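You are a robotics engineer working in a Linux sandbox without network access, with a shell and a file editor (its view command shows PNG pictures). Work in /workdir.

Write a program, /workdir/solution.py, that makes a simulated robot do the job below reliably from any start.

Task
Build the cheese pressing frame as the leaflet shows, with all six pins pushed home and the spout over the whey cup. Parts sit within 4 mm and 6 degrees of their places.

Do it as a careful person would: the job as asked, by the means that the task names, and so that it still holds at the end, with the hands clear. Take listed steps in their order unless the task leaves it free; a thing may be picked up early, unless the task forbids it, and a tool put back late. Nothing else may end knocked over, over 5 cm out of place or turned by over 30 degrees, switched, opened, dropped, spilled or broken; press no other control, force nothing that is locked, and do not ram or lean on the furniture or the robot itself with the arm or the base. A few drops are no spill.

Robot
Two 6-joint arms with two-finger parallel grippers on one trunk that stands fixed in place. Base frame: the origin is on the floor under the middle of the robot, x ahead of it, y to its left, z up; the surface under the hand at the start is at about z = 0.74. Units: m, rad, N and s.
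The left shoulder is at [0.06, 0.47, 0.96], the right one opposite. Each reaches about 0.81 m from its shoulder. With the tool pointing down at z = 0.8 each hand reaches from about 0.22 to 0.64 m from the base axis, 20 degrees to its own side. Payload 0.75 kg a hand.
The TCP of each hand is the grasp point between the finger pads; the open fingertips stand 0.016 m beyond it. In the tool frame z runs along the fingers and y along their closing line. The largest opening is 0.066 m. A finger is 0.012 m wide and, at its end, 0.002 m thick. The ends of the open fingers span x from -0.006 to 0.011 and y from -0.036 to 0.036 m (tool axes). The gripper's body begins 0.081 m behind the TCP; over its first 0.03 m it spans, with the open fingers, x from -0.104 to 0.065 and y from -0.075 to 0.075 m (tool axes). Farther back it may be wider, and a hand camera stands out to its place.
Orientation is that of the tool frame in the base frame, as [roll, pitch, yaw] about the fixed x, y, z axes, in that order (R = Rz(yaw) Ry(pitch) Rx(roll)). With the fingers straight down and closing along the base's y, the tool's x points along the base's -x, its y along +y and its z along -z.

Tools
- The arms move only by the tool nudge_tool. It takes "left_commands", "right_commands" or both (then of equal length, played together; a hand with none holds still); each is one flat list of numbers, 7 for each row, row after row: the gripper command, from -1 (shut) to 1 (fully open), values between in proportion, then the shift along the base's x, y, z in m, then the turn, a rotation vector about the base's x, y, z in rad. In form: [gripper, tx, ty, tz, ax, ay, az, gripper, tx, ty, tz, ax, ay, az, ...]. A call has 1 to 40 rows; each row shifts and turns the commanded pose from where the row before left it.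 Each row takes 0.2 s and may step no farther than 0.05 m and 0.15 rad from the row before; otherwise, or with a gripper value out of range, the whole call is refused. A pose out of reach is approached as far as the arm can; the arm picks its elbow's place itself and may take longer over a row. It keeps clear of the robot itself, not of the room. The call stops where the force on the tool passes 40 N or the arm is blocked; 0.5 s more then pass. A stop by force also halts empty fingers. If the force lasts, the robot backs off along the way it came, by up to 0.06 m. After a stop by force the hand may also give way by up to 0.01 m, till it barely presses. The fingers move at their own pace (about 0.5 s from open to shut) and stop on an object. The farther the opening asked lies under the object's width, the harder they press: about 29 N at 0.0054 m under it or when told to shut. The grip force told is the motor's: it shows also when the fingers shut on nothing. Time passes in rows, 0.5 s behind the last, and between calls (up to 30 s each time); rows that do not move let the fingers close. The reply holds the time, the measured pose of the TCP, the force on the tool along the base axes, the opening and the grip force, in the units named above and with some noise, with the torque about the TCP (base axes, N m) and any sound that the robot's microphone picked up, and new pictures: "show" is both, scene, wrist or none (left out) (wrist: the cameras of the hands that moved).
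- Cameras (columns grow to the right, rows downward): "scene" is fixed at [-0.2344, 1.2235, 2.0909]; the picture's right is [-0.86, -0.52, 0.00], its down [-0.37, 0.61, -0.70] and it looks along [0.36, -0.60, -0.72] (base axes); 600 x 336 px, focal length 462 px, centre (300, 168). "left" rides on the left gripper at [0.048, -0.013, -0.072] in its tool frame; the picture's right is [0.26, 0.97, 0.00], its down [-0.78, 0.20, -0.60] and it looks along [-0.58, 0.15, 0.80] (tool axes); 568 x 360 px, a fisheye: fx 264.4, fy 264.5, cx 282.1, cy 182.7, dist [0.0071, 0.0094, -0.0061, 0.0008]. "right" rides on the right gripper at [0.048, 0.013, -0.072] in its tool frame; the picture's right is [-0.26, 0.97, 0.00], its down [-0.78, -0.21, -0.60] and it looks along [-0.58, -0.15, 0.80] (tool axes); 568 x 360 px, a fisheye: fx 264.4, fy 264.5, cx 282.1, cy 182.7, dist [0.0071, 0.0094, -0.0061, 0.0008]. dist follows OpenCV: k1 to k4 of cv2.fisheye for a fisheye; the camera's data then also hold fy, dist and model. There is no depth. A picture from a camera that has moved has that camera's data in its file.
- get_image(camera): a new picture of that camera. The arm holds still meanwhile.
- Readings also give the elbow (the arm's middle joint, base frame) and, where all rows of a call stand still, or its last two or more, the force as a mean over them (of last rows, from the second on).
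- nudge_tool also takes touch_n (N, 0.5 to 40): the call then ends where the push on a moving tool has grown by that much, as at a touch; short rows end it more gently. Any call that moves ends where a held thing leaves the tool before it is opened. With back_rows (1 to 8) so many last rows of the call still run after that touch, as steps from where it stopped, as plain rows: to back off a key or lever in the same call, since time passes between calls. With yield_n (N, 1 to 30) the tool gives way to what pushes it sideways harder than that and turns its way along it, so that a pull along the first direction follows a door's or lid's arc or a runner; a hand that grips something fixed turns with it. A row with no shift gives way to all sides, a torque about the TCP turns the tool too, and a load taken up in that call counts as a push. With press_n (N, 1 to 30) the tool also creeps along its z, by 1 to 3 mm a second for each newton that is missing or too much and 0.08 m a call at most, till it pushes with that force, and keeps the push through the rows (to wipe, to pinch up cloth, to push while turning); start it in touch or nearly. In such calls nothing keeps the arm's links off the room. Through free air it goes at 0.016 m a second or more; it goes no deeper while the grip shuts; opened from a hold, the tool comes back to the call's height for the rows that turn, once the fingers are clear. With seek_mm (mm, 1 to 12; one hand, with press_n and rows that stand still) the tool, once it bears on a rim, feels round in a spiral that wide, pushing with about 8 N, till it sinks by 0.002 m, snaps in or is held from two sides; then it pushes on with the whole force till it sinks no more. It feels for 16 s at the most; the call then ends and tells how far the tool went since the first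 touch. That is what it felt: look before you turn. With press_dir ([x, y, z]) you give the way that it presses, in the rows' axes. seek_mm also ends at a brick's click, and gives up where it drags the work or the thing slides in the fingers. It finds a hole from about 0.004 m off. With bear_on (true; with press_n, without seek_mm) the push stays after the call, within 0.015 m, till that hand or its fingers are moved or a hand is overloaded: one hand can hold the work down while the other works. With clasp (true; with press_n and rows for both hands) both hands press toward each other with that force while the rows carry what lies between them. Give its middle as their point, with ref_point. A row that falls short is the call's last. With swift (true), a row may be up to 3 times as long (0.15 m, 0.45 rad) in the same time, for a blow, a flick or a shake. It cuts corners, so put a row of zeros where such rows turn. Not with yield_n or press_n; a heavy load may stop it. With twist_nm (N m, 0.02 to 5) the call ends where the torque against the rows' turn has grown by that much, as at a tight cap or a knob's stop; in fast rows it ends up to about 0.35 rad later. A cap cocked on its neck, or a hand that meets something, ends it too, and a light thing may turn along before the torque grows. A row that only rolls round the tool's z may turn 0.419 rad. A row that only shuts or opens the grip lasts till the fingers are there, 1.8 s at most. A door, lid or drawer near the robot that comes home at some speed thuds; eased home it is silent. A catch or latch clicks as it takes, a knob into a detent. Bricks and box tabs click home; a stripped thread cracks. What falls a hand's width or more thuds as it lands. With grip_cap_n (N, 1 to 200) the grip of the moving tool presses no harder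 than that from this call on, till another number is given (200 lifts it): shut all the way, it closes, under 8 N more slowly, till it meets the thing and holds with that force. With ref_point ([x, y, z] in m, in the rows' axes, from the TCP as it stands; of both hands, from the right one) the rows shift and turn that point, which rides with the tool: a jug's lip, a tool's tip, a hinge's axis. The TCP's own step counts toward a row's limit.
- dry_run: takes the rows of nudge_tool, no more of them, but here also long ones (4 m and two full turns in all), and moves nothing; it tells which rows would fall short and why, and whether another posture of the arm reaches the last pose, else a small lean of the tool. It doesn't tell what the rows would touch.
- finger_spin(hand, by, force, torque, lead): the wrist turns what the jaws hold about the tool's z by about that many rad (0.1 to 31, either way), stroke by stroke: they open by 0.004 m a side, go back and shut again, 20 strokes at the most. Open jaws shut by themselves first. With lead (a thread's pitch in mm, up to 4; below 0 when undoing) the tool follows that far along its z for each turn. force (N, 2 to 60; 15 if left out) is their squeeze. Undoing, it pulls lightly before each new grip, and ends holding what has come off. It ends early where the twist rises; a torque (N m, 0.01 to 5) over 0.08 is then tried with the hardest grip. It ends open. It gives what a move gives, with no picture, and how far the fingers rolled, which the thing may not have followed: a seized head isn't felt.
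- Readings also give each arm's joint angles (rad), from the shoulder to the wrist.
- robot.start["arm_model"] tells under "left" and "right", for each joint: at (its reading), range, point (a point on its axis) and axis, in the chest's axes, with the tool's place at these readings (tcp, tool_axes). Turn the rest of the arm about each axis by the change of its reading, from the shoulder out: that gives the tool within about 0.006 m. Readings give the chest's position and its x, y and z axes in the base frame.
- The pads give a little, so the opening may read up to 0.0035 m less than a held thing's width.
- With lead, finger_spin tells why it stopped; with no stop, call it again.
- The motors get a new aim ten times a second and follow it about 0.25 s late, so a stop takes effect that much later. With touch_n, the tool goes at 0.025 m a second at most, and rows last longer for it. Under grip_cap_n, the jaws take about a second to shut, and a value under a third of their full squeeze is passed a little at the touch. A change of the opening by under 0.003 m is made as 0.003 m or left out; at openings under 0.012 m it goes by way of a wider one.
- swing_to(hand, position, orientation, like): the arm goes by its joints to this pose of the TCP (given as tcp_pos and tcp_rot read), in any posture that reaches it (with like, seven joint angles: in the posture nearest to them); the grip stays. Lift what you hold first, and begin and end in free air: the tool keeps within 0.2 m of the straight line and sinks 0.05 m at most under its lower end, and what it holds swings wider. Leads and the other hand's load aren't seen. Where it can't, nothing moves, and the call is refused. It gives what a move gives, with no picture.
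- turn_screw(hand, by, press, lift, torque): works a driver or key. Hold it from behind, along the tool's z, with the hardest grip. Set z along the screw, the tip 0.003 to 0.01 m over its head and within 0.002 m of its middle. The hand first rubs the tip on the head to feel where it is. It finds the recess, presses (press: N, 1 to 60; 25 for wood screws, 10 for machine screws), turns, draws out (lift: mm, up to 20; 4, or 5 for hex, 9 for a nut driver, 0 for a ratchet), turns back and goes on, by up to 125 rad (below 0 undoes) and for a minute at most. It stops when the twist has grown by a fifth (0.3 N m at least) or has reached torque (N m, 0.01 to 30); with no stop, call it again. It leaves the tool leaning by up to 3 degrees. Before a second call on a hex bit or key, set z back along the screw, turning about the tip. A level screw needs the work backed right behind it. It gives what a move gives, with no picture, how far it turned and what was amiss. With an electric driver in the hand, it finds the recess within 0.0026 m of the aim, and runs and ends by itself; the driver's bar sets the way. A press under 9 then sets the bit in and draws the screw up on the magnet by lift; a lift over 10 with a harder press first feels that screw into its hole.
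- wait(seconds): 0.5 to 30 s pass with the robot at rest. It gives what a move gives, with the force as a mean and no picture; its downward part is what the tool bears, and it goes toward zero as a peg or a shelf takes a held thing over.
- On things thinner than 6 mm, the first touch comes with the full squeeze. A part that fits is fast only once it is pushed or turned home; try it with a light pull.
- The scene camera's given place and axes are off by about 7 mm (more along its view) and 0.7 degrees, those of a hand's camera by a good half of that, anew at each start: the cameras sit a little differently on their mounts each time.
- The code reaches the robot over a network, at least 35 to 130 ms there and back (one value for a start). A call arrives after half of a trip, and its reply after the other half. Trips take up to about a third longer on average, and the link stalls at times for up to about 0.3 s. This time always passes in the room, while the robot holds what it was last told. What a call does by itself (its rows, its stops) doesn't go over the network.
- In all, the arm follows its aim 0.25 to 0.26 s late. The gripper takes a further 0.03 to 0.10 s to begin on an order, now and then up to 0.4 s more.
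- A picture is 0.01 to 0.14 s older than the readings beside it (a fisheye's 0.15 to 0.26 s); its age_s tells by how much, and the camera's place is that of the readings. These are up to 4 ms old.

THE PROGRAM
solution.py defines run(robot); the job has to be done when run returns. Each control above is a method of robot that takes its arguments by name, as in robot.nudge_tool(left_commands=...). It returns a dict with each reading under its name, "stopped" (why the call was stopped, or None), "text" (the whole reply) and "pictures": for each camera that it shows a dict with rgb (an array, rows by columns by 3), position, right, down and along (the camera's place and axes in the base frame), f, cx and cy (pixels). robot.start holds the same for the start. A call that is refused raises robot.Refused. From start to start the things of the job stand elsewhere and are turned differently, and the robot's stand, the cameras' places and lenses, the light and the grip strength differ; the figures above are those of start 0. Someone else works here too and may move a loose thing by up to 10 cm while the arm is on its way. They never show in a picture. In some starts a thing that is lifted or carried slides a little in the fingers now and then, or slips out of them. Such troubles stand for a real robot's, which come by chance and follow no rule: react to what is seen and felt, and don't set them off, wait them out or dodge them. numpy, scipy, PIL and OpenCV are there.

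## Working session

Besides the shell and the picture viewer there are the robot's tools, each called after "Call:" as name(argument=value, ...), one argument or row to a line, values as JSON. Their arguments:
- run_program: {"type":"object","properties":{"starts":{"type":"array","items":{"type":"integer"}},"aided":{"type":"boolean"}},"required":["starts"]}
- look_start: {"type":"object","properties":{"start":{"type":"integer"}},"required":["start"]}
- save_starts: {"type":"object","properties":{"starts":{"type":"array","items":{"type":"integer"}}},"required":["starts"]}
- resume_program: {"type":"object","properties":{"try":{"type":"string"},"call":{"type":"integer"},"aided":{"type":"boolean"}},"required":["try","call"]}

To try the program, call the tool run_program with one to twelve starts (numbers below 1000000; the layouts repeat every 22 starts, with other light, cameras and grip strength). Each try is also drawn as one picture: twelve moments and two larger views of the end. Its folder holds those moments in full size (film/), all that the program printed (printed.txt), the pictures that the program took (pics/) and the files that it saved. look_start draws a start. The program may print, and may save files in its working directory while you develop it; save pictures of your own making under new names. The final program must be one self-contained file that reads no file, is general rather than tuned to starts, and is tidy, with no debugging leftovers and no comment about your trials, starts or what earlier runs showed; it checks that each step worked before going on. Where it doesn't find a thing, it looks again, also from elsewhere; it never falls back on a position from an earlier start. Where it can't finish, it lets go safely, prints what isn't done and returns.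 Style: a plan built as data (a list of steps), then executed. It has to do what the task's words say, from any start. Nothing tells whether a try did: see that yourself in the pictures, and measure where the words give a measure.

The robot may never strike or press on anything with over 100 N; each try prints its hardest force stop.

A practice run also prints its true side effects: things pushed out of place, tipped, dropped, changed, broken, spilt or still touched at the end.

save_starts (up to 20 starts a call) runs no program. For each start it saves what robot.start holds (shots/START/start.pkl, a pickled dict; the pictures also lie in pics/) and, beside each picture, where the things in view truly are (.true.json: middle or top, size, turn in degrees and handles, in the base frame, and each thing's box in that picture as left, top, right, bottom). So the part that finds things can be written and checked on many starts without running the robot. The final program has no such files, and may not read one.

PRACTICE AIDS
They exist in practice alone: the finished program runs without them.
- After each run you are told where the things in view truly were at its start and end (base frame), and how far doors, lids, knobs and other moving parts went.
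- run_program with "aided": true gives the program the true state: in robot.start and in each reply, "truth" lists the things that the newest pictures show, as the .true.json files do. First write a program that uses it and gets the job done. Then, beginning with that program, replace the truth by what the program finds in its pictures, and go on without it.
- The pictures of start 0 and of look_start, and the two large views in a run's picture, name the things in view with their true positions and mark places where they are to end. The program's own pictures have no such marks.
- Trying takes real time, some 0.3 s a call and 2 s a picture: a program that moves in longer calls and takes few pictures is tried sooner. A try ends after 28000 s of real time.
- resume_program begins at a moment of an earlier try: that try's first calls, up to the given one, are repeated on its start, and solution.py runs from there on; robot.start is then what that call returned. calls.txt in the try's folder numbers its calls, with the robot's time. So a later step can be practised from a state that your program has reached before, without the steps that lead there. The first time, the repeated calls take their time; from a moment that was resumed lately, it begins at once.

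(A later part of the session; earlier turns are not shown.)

View /workdir/v/a.png

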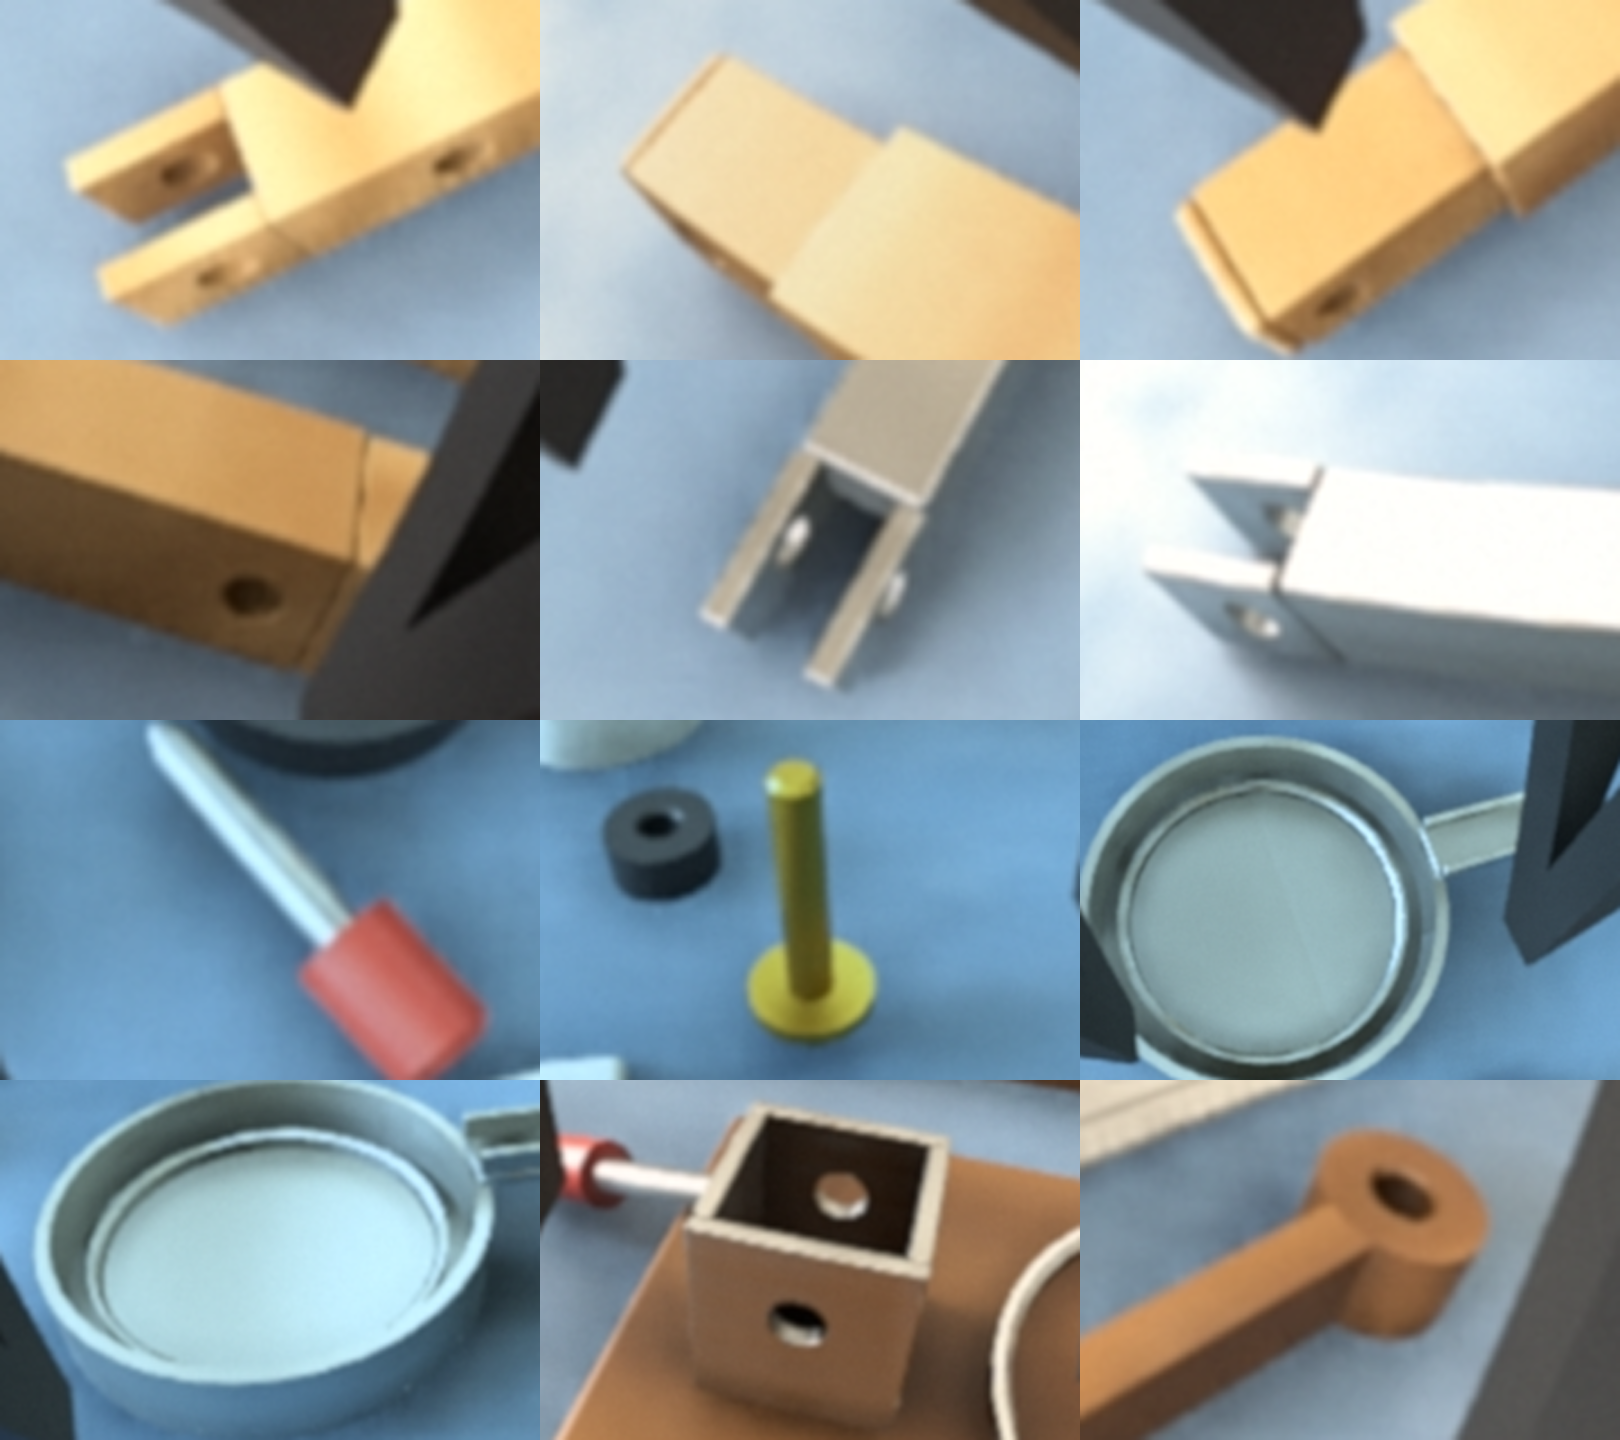

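```bash
cd /workdir; ls -la . src dev runs
```

```text
.:
total 48
drwxr-xr-x  9 agent agent 4096 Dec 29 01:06 .
drwxr-xr-x 22 root  root  4096 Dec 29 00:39 ..
drwxr-xr-x  2 agent agent 4096 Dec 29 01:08 dev
drwxr-xr-x  2 agent agent 4096 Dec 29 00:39 pics
drwxr-xr-x  9 agent agent 4096 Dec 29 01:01 runs
drwxr-xr-x 22 agent agent 4096 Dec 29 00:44 shots
-rw-r--r--  1 agent agent 4575 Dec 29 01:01 solution.py
drwxr-xr-x  2 agent agent 4096 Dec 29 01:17 src
drwxr-xr-x  3 agent agent 4096 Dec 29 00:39 start0
drwxr-xr-x  2 agent agent 4096 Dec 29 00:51 v

dev:
total 44
drwxr-xr-x 2 agent agent 4096 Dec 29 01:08 .
drwxr-xr-x 9 agent agent 4096 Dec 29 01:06 ..
-rw-r--r-- 1 agent agent  639 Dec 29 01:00 ana1.py
-rw-r--r-- 1 agent agent 3885 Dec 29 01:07 ba.py
-rw-r--r-- 1 agent agent 1549 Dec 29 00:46 base0.py
-rw-r--r-- 1 agent agent 3908 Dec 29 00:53 base1.py
-rw-r--r-- 1 agent agent 2186 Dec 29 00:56 camu.py
-rw-r--r-- 1 agent agent 1033 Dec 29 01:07 core.py
-rw-r--r-- 1 agent agent 2135 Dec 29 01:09 fing.py
-rw-r--r-- 1 agent agent 2147 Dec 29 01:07 fing0.py
-rw-r--r-- 1 agent agent 1990 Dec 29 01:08 fing1.py

runs:
total 36
drwxr-xr-x 9 agent agent 4096 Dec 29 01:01 .
drwxr-xr-x 9 agent agent 4096 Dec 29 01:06 ..
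drwxr-xr-x 3 agent agent 4096 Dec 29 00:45 002_start1
drwxr-xr-x 4 agent agent 4096 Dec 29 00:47 003_start0
drwxr-xr-x 4 agent agent 4096 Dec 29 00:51 004_start17
drwxr-xr-x 4 agent agent 4096 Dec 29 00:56 005_start17
drwxr-xr-x 4 agent agent 4096 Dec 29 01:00 006_start0
drwxr-xr-x 4 agent agent 4096 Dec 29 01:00 006_start1
drwxr-xr-x 4 agent agent 4096 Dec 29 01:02 007_start3

src:
total 36
drwxr-xr-x 2 agent agent 4096 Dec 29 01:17 .
drwxr-xr-x 9 agent agent 4096 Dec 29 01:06 ..
-rw-r--r-- 1 agent agent 3186 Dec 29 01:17 a_geom.py
-rw-r--r-- 1 agent agent 6638 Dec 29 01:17 b_shape.py
-rw-r--r-- 1 agent agent  854 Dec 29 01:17 c_hand.py
-rw-r--r-- 1 agent agent 9446 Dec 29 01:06 d_view.py
```

```bash
cd /workdir; cat src/a_geom.py src/b_shape.py src/c_hand.py
```

```text
"""Builds the cheese pressing frame with two arms, guided by the hand cameras.

The parts are known as shapes (edges and solids). Their edges are fitted to the pictures, which tells
where a part lies, where the hand truly is, and how a part sits in the fingers. The job is a list of
steps; for each one a planner picks an arm and a grip, and passes the part over the table to the other
arm where one grip cannot do both the picking and the fitting.
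"""
import itertools
from dataclasses import dataclass, field

import cv2
import numpy as np
from scipy.spatial import ConvexHull, cKDTree

MM = 1e-3
DEG = np.pi / 180
EX, EY, EZ = np.eye(3)
SIDES = ("left", "right")


# ---------------------------------------------------------------- frames

def unit(v):
    v = np.asarray(v, float)
    return v / (np.linalg.norm(v, axis=-1, keepdims=True) + 1e-12)


def turn(vector):
    """Rotation matrix of a rotation vector."""
    return cv2.Rodrigues(np.asarray(vector, float).reshape(3, 1))[0]


def turn_of(matrix):
    """Rotation vector of a rotation matrix."""
    axis = np.array([matrix[2, 1] - matrix[1, 2], matrix[0, 2] - matrix[2, 0], matrix[1, 0] - matrix[0, 1]]) / 2
    sine, cosine = np.linalg.norm(axis), (np.trace(matrix) - 1) / 2
    if sine < 1e-7:
        return axis if cosine > 0 else cv2.Rodrigues(np.array(matrix))[0].ravel()
    return axis / sine * np.arctan2(sine, cosine)


def rx(a):
    c, s = np.cos(a), np.sin(a)
    return np.array([[1, 0, 0], [0, c, -s], [0, s, c]])


def ry(a):
    c, s = np.cos(a), np.sin(a)
    return np.array([[c, 0, s], [0, 1, 0], [-s, 0, c]])


def rz(a):
    c, s = np.cos(a), np.sin(a)
    return np.array([[c, -s, 0], [s, c, 0], [0, 0, 1]])


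def frame(position=(0, 0, 0), rotation=np.eye(3)):
    pose = np.eye(4)
    pose[:3, :3], pose[:3, 3] = rotation, position
    return pose


def inverse(pose):
    return frame(-pose[:3, :3].T @ pose[:3, 3], pose[:3, :3].T)


def carry(pose, points):
    return np.asarray(points) @ pose[:3, :3].T + pose[:3, 3]


def shifted(pose, by):
    return frame(pose[:3, 3] + by, pose[:3, :3])


def nudged(pose, step):
    """The pose shifted by step[:3] and turned by step[3:] about its own origin, in the outer axes."""
    return frame(pose[:3, 3] + step[:3], turn(step[3:]) @ pose[:3, :3])


def step_to(start, goal):
    """The step that nudged() needs to get from one pose to another."""
    return np.concatenate([goal[:3, 3] - start[:3, 3], turn_of(goal[:3, :3] @ start[:3, :3].T)])


def spread(shift, angle, axes=np.eye(3)):
    """Covariance of a step, from standard deviations along and about the given axes (columns)."""
    cov = np.zeros((6, 6))
    cov[:3, :3] = axes @ np.diag(np.broadcast_to(shift, 3) ** 2) @ axes.T
    cov[3:, 3:] = axes @ np.diag(np.broadcast_to(angle, 3) ** 2) @ axes.T
    return cov


def across(axis):
    """Two unit vectors at right angles to an axis and to each other."""
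    first = unit(np.cross(axis, EX if abs(axis[0]) < 0.9 else EY))
    return first, np.cross(axis, first)


def heading(vector):
    return np.arctan2(vector[1], vector[0])


def wrap(angle):
    return (angle + np.pi) % (2 * np.pi) - np.pi


DOWN = np.diag([-1.0, 1.0, -1.0])


# ---------------------------------------------------------------- shapes

class Shape:
    """The edges and solids of a rigid thing in its own frame. It is described in mm and kept in m."""

    def __init__(self, spacing=2.0):
        self.spacing = spacing
        self.points, self.tangents = np.zeros((0, 3)), np.zeros((0, 3))
        self.boxes, self.tubes, self.hulls, self.rounds = [], [], [], []

    def _add(self, points, tangents):
        self.points = np.vstack([self.points, points * MM])
        self.tangents = np.vstack([self.tangents, np.broadcast_to(tangents, points.shape)])

    def _stations(self, length):
        count = max(1, round(length / self.spacing))
        return ((np.arange(count) + 0.5) / count)[:, None]

    def line(self, a, b):
        a, b = np.array(a, float), np.array(b, float)
        self._add(a + (b - a) * self._stations(np.linalg.norm(b - a)), unit(b - a))

    def square(self, half_x, half_y, z, x=0.0, y=0.0):
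        corners = [(x + i * half_x, y + j * half_y, z) for i, j in ((1, 1), (-1, 1), (-1, -1), (1, -1))]
        for k in range(4):
            self.line(corners[k - 1], corners[k])
        return corners

    def prism(self, low, high):
        """The edges of an upright prism or frustum between two squares, given as for square()."""
        for a, b in zip(self.square(*low), self.square(*high)):
            self.line(a, b)

    def circle(self, centre, axis, radius):
        u, v = across(np.array(axis, float))
        angle = 2 * np.pi * self._stations(max(2 * np.pi * radius, 16 * self.spacing))
        self._add(centre + radius * (np.cos(angle) * u + np.sin(angle) * v), np.cos(angle) * v - np.sin(angle) * u)

    def solid(self, half_x, half_y, z0, z1, x=0.0, y=0.0):
        self.boxes.append((np.array([x, y, (z0 + z1) / 2]) * MM, np.array([half_x, half_y, (z1 - z0) / 2]) * MM))

    def hull(self, corners):
        self.hulls.append(np.unique(ConvexHull(np.array(corners) * MM).equations.round(7), axis=0))

    def box(self, half_x, half_y, z0, z1, x=0.0, y=0.0):
        self.solid(half_x, half_y, z0, z1, x, y)
        self.prism((half_x, half_y, z0, x, y), (half_x, half_y, z1, x, y))

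    def outline(self, a, b, radius_a, radius_b):
        """A cylinder or cone, whose two outlines depend on where it is seen from."""
        a, b = np.array(a, float), np.array(b, float)
        along = self._stations(np.linalg.norm(b - a))
        self.rounds.append(((a + (b - a) * along) * MM, unit(b - a), (radius_a + (radius_b - radius_a) * along) * MM))

    def tube(self, a, b, radius, bore=0.0, ends=(True, True), sides=True):
        a, b = np.array(a, float), np.array(b, float)
        axis = unit(b - a)
        self.tubes.append(((a + b) / 2 * MM, axis, np.linalg.norm(b - a) / 2 * MM, radius * MM, bore * MM))
        if sides:
            self.outline(a, b, radius, radius)
        for end, shown in zip((a, b), ends):
            for r in (radius, bore):
                if shown and r:
                    self.circle(end, axis, r)

    def disc(self, z0, z1, radius, bore=0.0, x=0.0, y=0.0, **options):
        self.tube((x, y, z0), (x, y, z1), radius, bore, **options)

    def edges(self, eye):
        """Points and tangents of all edges and outlines as seen from an eye, hidden ones included."""
        points, tangents = [self.points], [self.tangents]
        for centres, axis, radii in self.rounds:
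            offset = eye - centres
            offset -= (offset @ axis)[:, None] * axis
            ratio = np.clip(radii / (np.linalg.norm(offset, axis=1, keepdims=True) + 1e-9), 0, 1)
            towards = unit(offset)
            for sign in (1, -1):
                points.append(centres + radii * (ratio * towards + sign * np.sqrt(1 - ratio ** 2) * np.cross(axis, towards)))
                tangents.append(np.broadcast_to(axis, centres.shape))
        return np.vstack(points), np.vstack(tangents)

    def hides(self, eye, points, margin=-0.25 * MM):
        """Which points this shape, grown by the margin, hides from the eye."""
        rays = points - eye
        rays = np.where(np.abs(rays) < 1e-9, 1e-9, rays)
        far = 1 - (0.3 * MM + 2 * max(margin, 0)) / np.linalg.norm(rays, axis=1)
        hidden = np.zeros(len(points), bool)
        for centre, half in self.boxes:
            a, b = (centre - half - margin - eye) / rays, (centre + half + margin - eye) / rays
            hidden |= np.maximum(np.minimum(a, b).max(1), 0) < np.minimum(np.maximum(a, b).min(1), far)
        for planes in self.hulls:
            rate = rays @ planes[:, :3].T + 1e-12
            at = (margin - planes[:, 3] - planes[:, :3] @ eye) / rate
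            hidden |= np.where(rate < 0, at, 0).max(1).clip(0) < np.minimum(np.where(rate > 0, at, 1).min(1), far)
        for centre, axis, half, radius, bore in self.tubes:
            height, rise = (eye - centre) @ axis, rays @ axis + 1e-12
            offset, flat = eye - centre - height * axis, rays - rise[:, None] * axis
            length = (flat ** 2).sum(1) + 1e-18
            nearest = -(flat @ offset) / length
            miss = offset @ offset - nearest ** 2 * length
            a, b = (-half - margin - height) / rise, (half + margin - height) / rise
            reach = np.sqrt(np.maximum((radius + margin) ** 2 - miss, 0) / length)
            enter = np.maximum(np.maximum(np.minimum(a, b), nearest - reach), 0)
            leave = np.minimum(np.minimum(np.maximum(a, b), nearest + reach), far)
            hit = enter < leave
            if bore:
                reach = np.sqrt(np.maximum((bore - margin) ** 2 - miss, 0) / length)
                hit &= (enter < nearest - reach) | (leave > nearest + reach)
            hidden |= hit
        return hidden

    def distance(self, points):
        """Signed distance from each point to the solids."""
        best = np.full(len(points), np.inf)
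        for centre, half in self.boxes:
            out = np.abs(points - centre) - half
            best = np.minimum(best, np.linalg.norm(np.maximum(out, 0), axis=1) + np.minimum(out.max(1), 0))
        for planes in self.hulls:
            best = np.minimum(best, (points @ planes[:, :3].T + planes[:, 3]).max(1))
        for centre, axis, half, radius, bore in self.tubes:
            offset = points - centre
            height = offset @ axis
            r = np.sqrt(np.maximum((offset ** 2).sum(1) - height ** 2, 0))
            side, end = np.maximum(r - radius, bore - r) if bore else r - radius, np.abs(height) - half
            best = np.minimum(best, np.hypot(np.maximum(side, 0), np.maximum(end, 0)) + np.minimum(np.maximum(side, end), 0))
        return best


# ---------------------------------------------------------------- the hand

def finger_shape(sign):
    """One finger in tool axes, with the inner face of its tip at y = 0."""
    shape = Shape(1.5)
    shape.line((-1.6, 0, 16), (-18.3, sign * 4.55, -31))
    shape.line((-1.6, 0, 16), (8.1, 0, 16))
    shape.line((8.1, sign * 2.5, 16), (17.8, sign * 22.3, -31))
    tip = [(x, sign * y, 16) for x in (-1.6, 8.1) for y in (0, 2.5)]
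    neck = [(x, sign * y, -42) for x in (-22.2, 20.3) for y in (5.6, 26.9)]
    back = [(x, sign * y, z) for x, z in ((-29, -50), (-29, -58), (-21, -81), (21, -81)) for y in (6, 28)]
    shape.hull(tip + neck)
    shape.hull(neck + back)
    shape.tube((16, sign * 5.8, -52.5), (16, sign * 29, -52.5), 12.5, ends=(False, False), sides=False)
    return shape


FINGERS = {sign: finger_shape(sign) for sign in (1, -1)}
```

```bash
cd /workdir; cat src/d_view.py dev/core.py dev/ba.py
```

```text
# ---------------------------------------------------------------- pictures

class View:
    """A picture with its lens, the supposed pose of its camera, and the edges found in it."""

    BINS = 8

    def __init__(self, picture):
        self.rgb = np.asarray(picture["rgb"])[..., :3].astype(np.float32)
        self.height, self.width = self.rgb.shape[:2]
        self.focal = np.array([picture["f"], picture.get("fy", picture["f"])], float)
        self.centre = np.array([picture["cx"], picture["cy"]], float)
        self.dist = np.array(picture["dist"], float) if picture.get("model") == "fisheye" else None
        u, _, v = np.linalg.svd(np.array([picture["right"], picture["down"], picture["along"]], float).T)
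        self.pose = frame(picture["position"], u @ v)
        self.smooth = cv2.GaussianBlur(self.rgb, (0, 0), 0.6)
        self.free = np.zeros((self.height, self.width), np.uint8)
        self.free[2:-2, 2:-2] = 1
        if self.dist is not None:
            rows, columns = np.indices(self.free.shape)
            self.free[np.hypot(columns - self.centre[0], rows - self.centre[1]) > 0.48 * self.width] = 0
        self._chamfer = None

    def pixels(self, points):
        """Pixel positions of points given in the camera's frame."""
        points = np.asarray(points, float)
        if self.dist is None:
            return points[..., :2] / np.maximum(points[..., 2:], 1e-6) * self.focal + self.centre
        r = np.hypot(points[..., 0], points[..., 1]) + 1e-12
        angle = np.arctan2(r, points[..., 2])
        square, (a, b, c, d) = np.minimum(angle ** 2, 2.0), self.dist
        bent = angle * (1 + square * (a + square * (b + square * (c + square * d))))
        return points[..., :2] * (bent / r)[..., None] * self.focal + self.centre

    def project(self, points):
        return self.pixels(carry(inverse(self.pose), points))

    def rays(self, pixels):
        flat = (np.asarray(pixels, float) - self.centre) / self.focal
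        r = np.linalg.norm(flat, axis=-1, keepdims=True) + 1e-12
        angle = np.arctan(r)
        if self.dist is not None:
            angle, (a, b, c, d) = r, self.dist
            for _ in range(6):
                square = angle ** 2
                angle = r / (1 + square * (a + square * (b + square * (c + square * d))))
        return np.concatenate([flat / r * np.sin(angle), np.cos(angle)], -1) @ self.pose[:3, :3].T

    def on_level(self, pixels, z):
        rays = self.rays(pixels)
        return self.pose[:3, 3] + rays * ((z - self.pose[2, 3]) / np.minimum(rays[..., 2:], -1e-3))

    def lookup(self, image, pixels):
        index = np.rint(pixels).astype(int)
        return image[np.clip(index[..., 1], 0, self.height - 1), np.clip(index[..., 0], 0, self.width - 1)]

    def shows(self, pixels):
        return self.lookup(self.free, pixels) > 0

    def chamfer(self):
        """For each direction of an edge's normal, the distance of every pixel to such an edge."""
        if self._chamfer is None:
            soft = cv2.GaussianBlur(self.rgb, (0, 0), 1.0)
            gx, gy = cv2.Sobel(soft, -1, 1, 0) / 8, cv2.Sobel(soft, -1, 0, 1) / 8
            xx, yy, xy = (gx * gx).sum(2), (gy * gy).sum(2), (gx * gy).sum(2)
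            angle = np.arctan2(2 * xy, xx - yy) / 2
            size = 16 * np.sqrt((xx + yy + np.hypot(xx - yy, 2 * xy)) / 2)
            edge = cv2.Canny((size * np.cos(angle)).astype(np.int16), (size * np.sin(angle)).astype(np.int16),
                             16 * 3.0, 16 * 6.0, L2gradient=True) > 0
            maps = []
            for k in range(self.BINS):
                fits = np.abs(wrap(2 * (angle - k * np.pi / self.BINS))) < 2 * 22 * DEG
                maps.append(cv2.distanceTransform(1 - (edge & fits).astype(np.uint8), cv2.DIST_L2, 5))
            self._chamfer = np.array(maps)
        return self._chamfer

    def edge_offsets(self, pixels, normals, reach):
        """Along each normal, the offset of the likeliest edge within about the reach, and its strength."""
        steps = np.arange(-np.ceil(2 * reach + 2), np.ceil(2 * reach + 2) + 0.25, 0.5)
        tangents = normals[:, ::-1] * [1, -1]
        profile = 0
        for aside in (-1.2, 0, 1.2):
            at = ((pixels + aside * tangents)[:, None] + steps[:, None] * normals[:, None]).astype(np.float32)
            profile = profile + cv2.remap(self.smooth, at[..., 0], at[..., 1], cv2.INTER_CUBIC,
                                          borderMode=cv2.BORDER_REPLICATE) / 3
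        slope = np.linalg.norm(profile[:, 2:] - profile[:, :-2], axis=2)
        left, middle, right = slope[:, :-2], slope[:, 1:-1], slope[:, 2:]
        offsets = steps[2:-2] + 0.25 * np.clip((right - left) / (2 * middle - left - right + 1e-6), -1, 1)
        strength = np.where((middle >= left) & (middle > right), middle ** 2 / (middle ** 2 + 7.0 ** 2), 0)
        best = np.argmax(strength * np.sqrt(middle) * np.exp(-0.5 * (offsets / reach) ** 2), axis=1)
        index = np.arange(len(pixels))
        return offsets[index, best], strength[index, best]


@dataclass(eq=False)
class Body:
    """A shape at a pose in the base frame."""
    shape: Shape
    pose: np.ndarray


@dataclass
class Trace:
    """The visible edges of a body in a view."""
    points: np.ndarray      # in the body's frame
    pixels: np.ndarray
    normals: np.ndarray
    slopes: np.ndarray      # pixel motion for a motion of the point in the base frame
    weights: np.ndarray

    def motion(self, world, origin):
        """Pixel motion for a step (shift and turn about the origin) of the points."""
        return np.concatenate([self.slopes, np.cross((world - origin)[:, None], self.slopes)], axis=2)


def visible(view, body, screens=()):
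    """Points, tangents and pixels of the body's edges that nothing hides from the camera."""
    eye = view.pose[:3, 3]
    own_eye = carry(inverse(body.pose), eye)
    points, tangents = body.shape.edges(own_eye)
    pixels = view.project(carry(body.pose, points))
    keep = view.shows(pixels)
    keep[keep] = ~body.shape.hides(own_eye, points[keep])
    for screen in screens:
        if screen is not body and keep.any():
            to_screen = inverse(screen.pose)
            keep[keep] = ~screen.shape.hides(carry(to_screen, eye), carry(to_screen @ body.pose, points[keep]), 0.1 * MM)
    return points[keep], tangents[keep], pixels[keep]


def trace(view, body, screens=()):
    points, tangents, pixels = visible(view, body, screens)
    world = carry(body.pose, points)
    slopes = np.stack([view.project(world + 1e-5 * axis) - pixels for axis in np.eye(3)], axis=2) / 1e-5
    along = np.einsum("nij,nj->ni", slopes, tangents @ body.pose[:3, :3].T)
    normals = unit(along[:, ::-1] * [1, -1])
    weights = np.minimum(np.linalg.norm(along, axis=1) * body.shape.spacing * MM / 3, 1)
    if len(points) > 1:
        i, j = cKDTree(pixels).query_pairs(4.0, output_type="ndarray").T
        apart = np.abs(((pixels[i] - pixels[j]) * normals[i]).sum(1))
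        crowded = (np.abs((normals[i] * normals[j]).sum(1)) > 0.95) & (apart > 0.5) & (apart < 2.5)
        weights[np.union1d(i[crowded], j[crowded])] *= 0.25
    return Trace(points, pixels, normals, slopes, weights)


def search(view, edges, motion, cov, rng, tries=1500):
    """The step, drawn from a prior, that lays traced edges best onto those of the picture, and its score."""
    pick = rng.choice(len(edges.weights), min(220, len(edges.weights)), replace=False)
    pixels, motion, weights = edges.pixels[pick], motion[pick], edges.weights[pick] + 0.05
    bins = np.rint(np.arctan2(*edges.normals[pick].T[::-1]) / np.pi * View.BINS).astype(int) % View.BINS
    chamfer = view.chamfer()
    metric = np.einsum("nia,nib->ab", motion, motion) / len(pick)
    precision = np.linalg.inv(cov)
    width = max(np.sqrt(np.trace(metric @ cov)) / 3.5, 1.0)
    steps = rng.standard_normal((tries, len(cov))) @ np.linalg.cholesky(cov).T * 1.3
    steps[0] = 0
    while True:
        at = np.rint(pixels + np.einsum("nia,ha->hni", motion, steps, optimize=True)).astype(int)
        columns, rows = np.clip(at[..., 0], 0, view.width - 1), np.clip(at[..., 1], 0, view.height - 1)
        close = np.where(view.free[rows, columns] > 0, np.exp(-0.5 * (chamfer[bins, rows, columns] / width) ** 2), 0.3)
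        scores = close @ weights / weights.sum() - 0.004 * ((steps @ precision) * steps).sum(1)
        order = np.argsort(-scores)
        if width < 0.9:
            return steps[order[0]], scores[order[0]]
        best = steps[order[:tries // 40]]
        jitter = np.linalg.cholesky(np.linalg.inv(precision + 3 * metric / width ** 2))
        steps = np.vstack([best, best[rng.integers(len(best), size=tries // 2)]
                           + rng.standard_normal((tries // 2, len(cov))) @ jitter.T])
        width *= 0.72


def measure(view, edges, reach):
    """Offsets of the picture's edges from the traced ones, with weights that shut out stray matches."""
    offsets, strength = view.edge_offsets(edges.pixels, edges.normals, reach)
    return offsets, edges.weights * strength / (1 + (offsets / (0.6 * reach)) ** 2) ** 2


def agreement(view, edges):
    """The share of the traced edges that the picture shows."""
    if not len(edges.weights):
        return 0.0
    offsets, strength = view.edge_offsets(edges.pixels, edges.normals, 1.0)
    return float((edges.weights * strength * np.exp(-0.5 * (offsets / 1.0) ** 2)).sum() / edges.weights.sum())
# loads the source files into one namespace
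import glob,sys,os
sys.path.insert(0,'/workdir/dev')
for _f in sorted(glob.glob('/workdir/src/*.py')):
    exec(compile(open(_f).read(),_f,'exec'),globals())
import pickle,json,time
from camu import pics,sheet
np.set_printoptions(precision=4, suppress=True, linewidth=170)
def tcp_of(r,side):
    a=r[side+'_tcp_rot']; return frame(r[side+'_tcp_pos'],rz(a[2])@ry(a[1])@rx(a[0]))
def draw(view,bodies,screens=(),scale=2,crop=None,gamma=1,flip=True):
    im=cv2.resize((255*(view.rgb/255)**gamma).astype(np.uint8),None,fx=scale,fy=scale,interpolation=cv2.INTER_CUBIC)
    for k,b in enumerate(bodies):
        _,_,px=visible(view,b,screens)
        for u,v in (px+0.5)*scale-0.5:
            cv2.circle(im,(int(u*16),int(v*16)),12,[(0,255,0),(255,0,255),(0,255,255)][k%3],-1,cv2.LINE_AA,4)
    if crop is not None:
        x,y,w,h=[int(c*scale) for c in crop]; x=int(np.clip(x,0,im.shape[1]-w)); y=int(np.clip(y,0,im.shape[0]-h)); im=im[y:y+h,x:x+w]
    return im[::-1,::-1] if flip else im
from core import *
class BA:
    """dims: dict name->[value,sigma]; makers: kind->fn(dims); things: name->(kind,pose,cov); obs: list of dict(view,cam key,items=[(thing,extra pose)])"""
    def __init__(s,dims,makers):
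        s.dims=dims; s.d0={k:v[0] for k,v in dims.items()}; s.makers=makers; s.cams={}; s.things={}; s.obs=[]
    def shapes(s,over={}):
        d={k:v[0] for k,v in s.dims.items()}; d.update(over)
        return {k:m(d) for k,m in s.makers.items()}
    def bodies(s,o,sh=None):
        sh=sh or s.shapes()
        return [Body(sh[s.things[t]['kind']],X@s.things[t]['pose']) for t,X in o['items']]
    def step(s,reach,free_dims=True,sig=0.6):
        names=[k for k,v in s.dims.items() if v[1]>0 and free_dims]
        ci={k:len(names)+6*i for i,k in enumerate(s.cams)}; ti={k:len(names)+6*len(ci)+6*i for i,k in enumerate(s.things)}
        n=len(names)+6*len(ci)+6*len(ti); H=np.zeros((n,n)); g=np.zeros(n)
        sh=s.shapes(); eps=1e-4; alt={}
        for k in names:
            a=s.shapes({k:s.dims[k][0]+eps}); 
            alt[k]={kk:v for kk,v in a.items() if not(v.points.shape==sh[kk].points.shape and np.array_equal(v.points,sh[kk].points) and all(x[0].shape==y[0].shape and np.array_equal(x[0],y[0]) and np.array_equal(x[2],y[2]) for x,y in zip(v.rounds,sh[kk].rounds)))}
        tot=[];
        for o in s.obs:
            v=o['view']; v.pose=s.cams[o['cam']]['pose']; B=s.bodies(o,sh); o['ag']=[]
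            for (t,X),b in zip(o['items'],B):
                if t in o.get('skip',()): continue
                e=trace(v,b,B)
                if len(e.points)<8: continue
                off,w=measure(v,e,reach); w=w/sig**2*o.get('w',1)
                world=carry(b.pose,e.points); J=np.zeros((len(w),n))
                J[:,ci[o['cam']]:ci[o['cam']]+6]=-np.einsum('ni,nia->na',e.normals,e.motion(world,v.pose[:3,3]))
                J[:,ti[t]:ti[t]+6]=np.einsum('ni,nia->na',e.normals,e.motion(world,b.pose[:3,3]))
                eye=carry(inverse(b.pose),v.pose[:3,3]); allp=b.shape.edges(eye)[0]; idx=cKDTree(allp).query(e.points)[1]
                kind=s.things[t]['kind']; ns=np.einsum('ni,nij->nj',e.normals,e.slopes)
                for j,k in enumerate(names):
                    if kind in alt[k]:
                        p2=alt[k][kind].edges(eye)[0]
                        if p2.shape==allp.shape: J[:,j]=(((p2[idx]-e.points)/eps@b.pose[:3,:3].T)*ns).sum(1)
                H+=J.T@(J*w[:,None]); g+=J.T@(w*off); tot.append(((w*off**2).sum(),w.sum())); o['ag'].append((t,len(w),round(agreement(v,e),2)))
        for j,k in enumerate(names):
            p=1/s.dims[k][1]**2; H[j,j]+=p; g[j]+=p*(s.d0[k]-s.dims[k][0])
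        for D,I in((s.cams,ci),(s.things,ti)):
            for k,c in D.items():
                i=I[k]; p=np.linalg.inv(c['cov']); H[i:i+6,i:i+6]+=p; g[i:i+6]+=p@step_to(c['pose'],c['prior'])
        x=np.linalg.solve(H,g); s.C=np.linalg.inv(H); s.sd={k:np.sqrt(s.C[j,j]) for j,k in enumerate(names)}
        for j,k in enumerate(names): s.dims[k][0]+=x[j]
        for D,I in((s.cams,ci),(s.things,ti)):
            for k,c in D.items(): c['pose']=nudged(c['pose'],x[I[k]:I[k]+6]); c['sd']=np.sqrt(np.diag(s.C)[I[k]:I[k]+6])
        tot=np.array(tot).sum(0); return np.sqrt(tot[0]/tot[1])
    def coarse(s,cam,cov,rng):
        os_=[o for o in s.obs if o['cam']==cam]; o=os_[0]; v=o['view']; v.pose=s.cams[cam]['pose']; B=s.bodies(o)
        E=[(trace(v,b,B),b) for (t,X),b in zip(o['items'],B) if t not in o.get('skip',())]
        M=np.vstack([-e.motion(carry(b.pose,e.points),v.pose[:3,3]) for e,b in E])
        e=Trace(*[np.concatenate([getattr(e,f) for e,b in E]) for f in('points','pixels','normals','slopes','weights')])
        x,sc=search(v,e,M,cov,rng,3000); s.cams[cam]['pose']=nudged(v.pose,x); return sc
    def report(s): print(' '.join(f"{k}={v[0]:.2f}({s.sd.get(k,0):.2f})" for k,v in s.dims.items()))
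```

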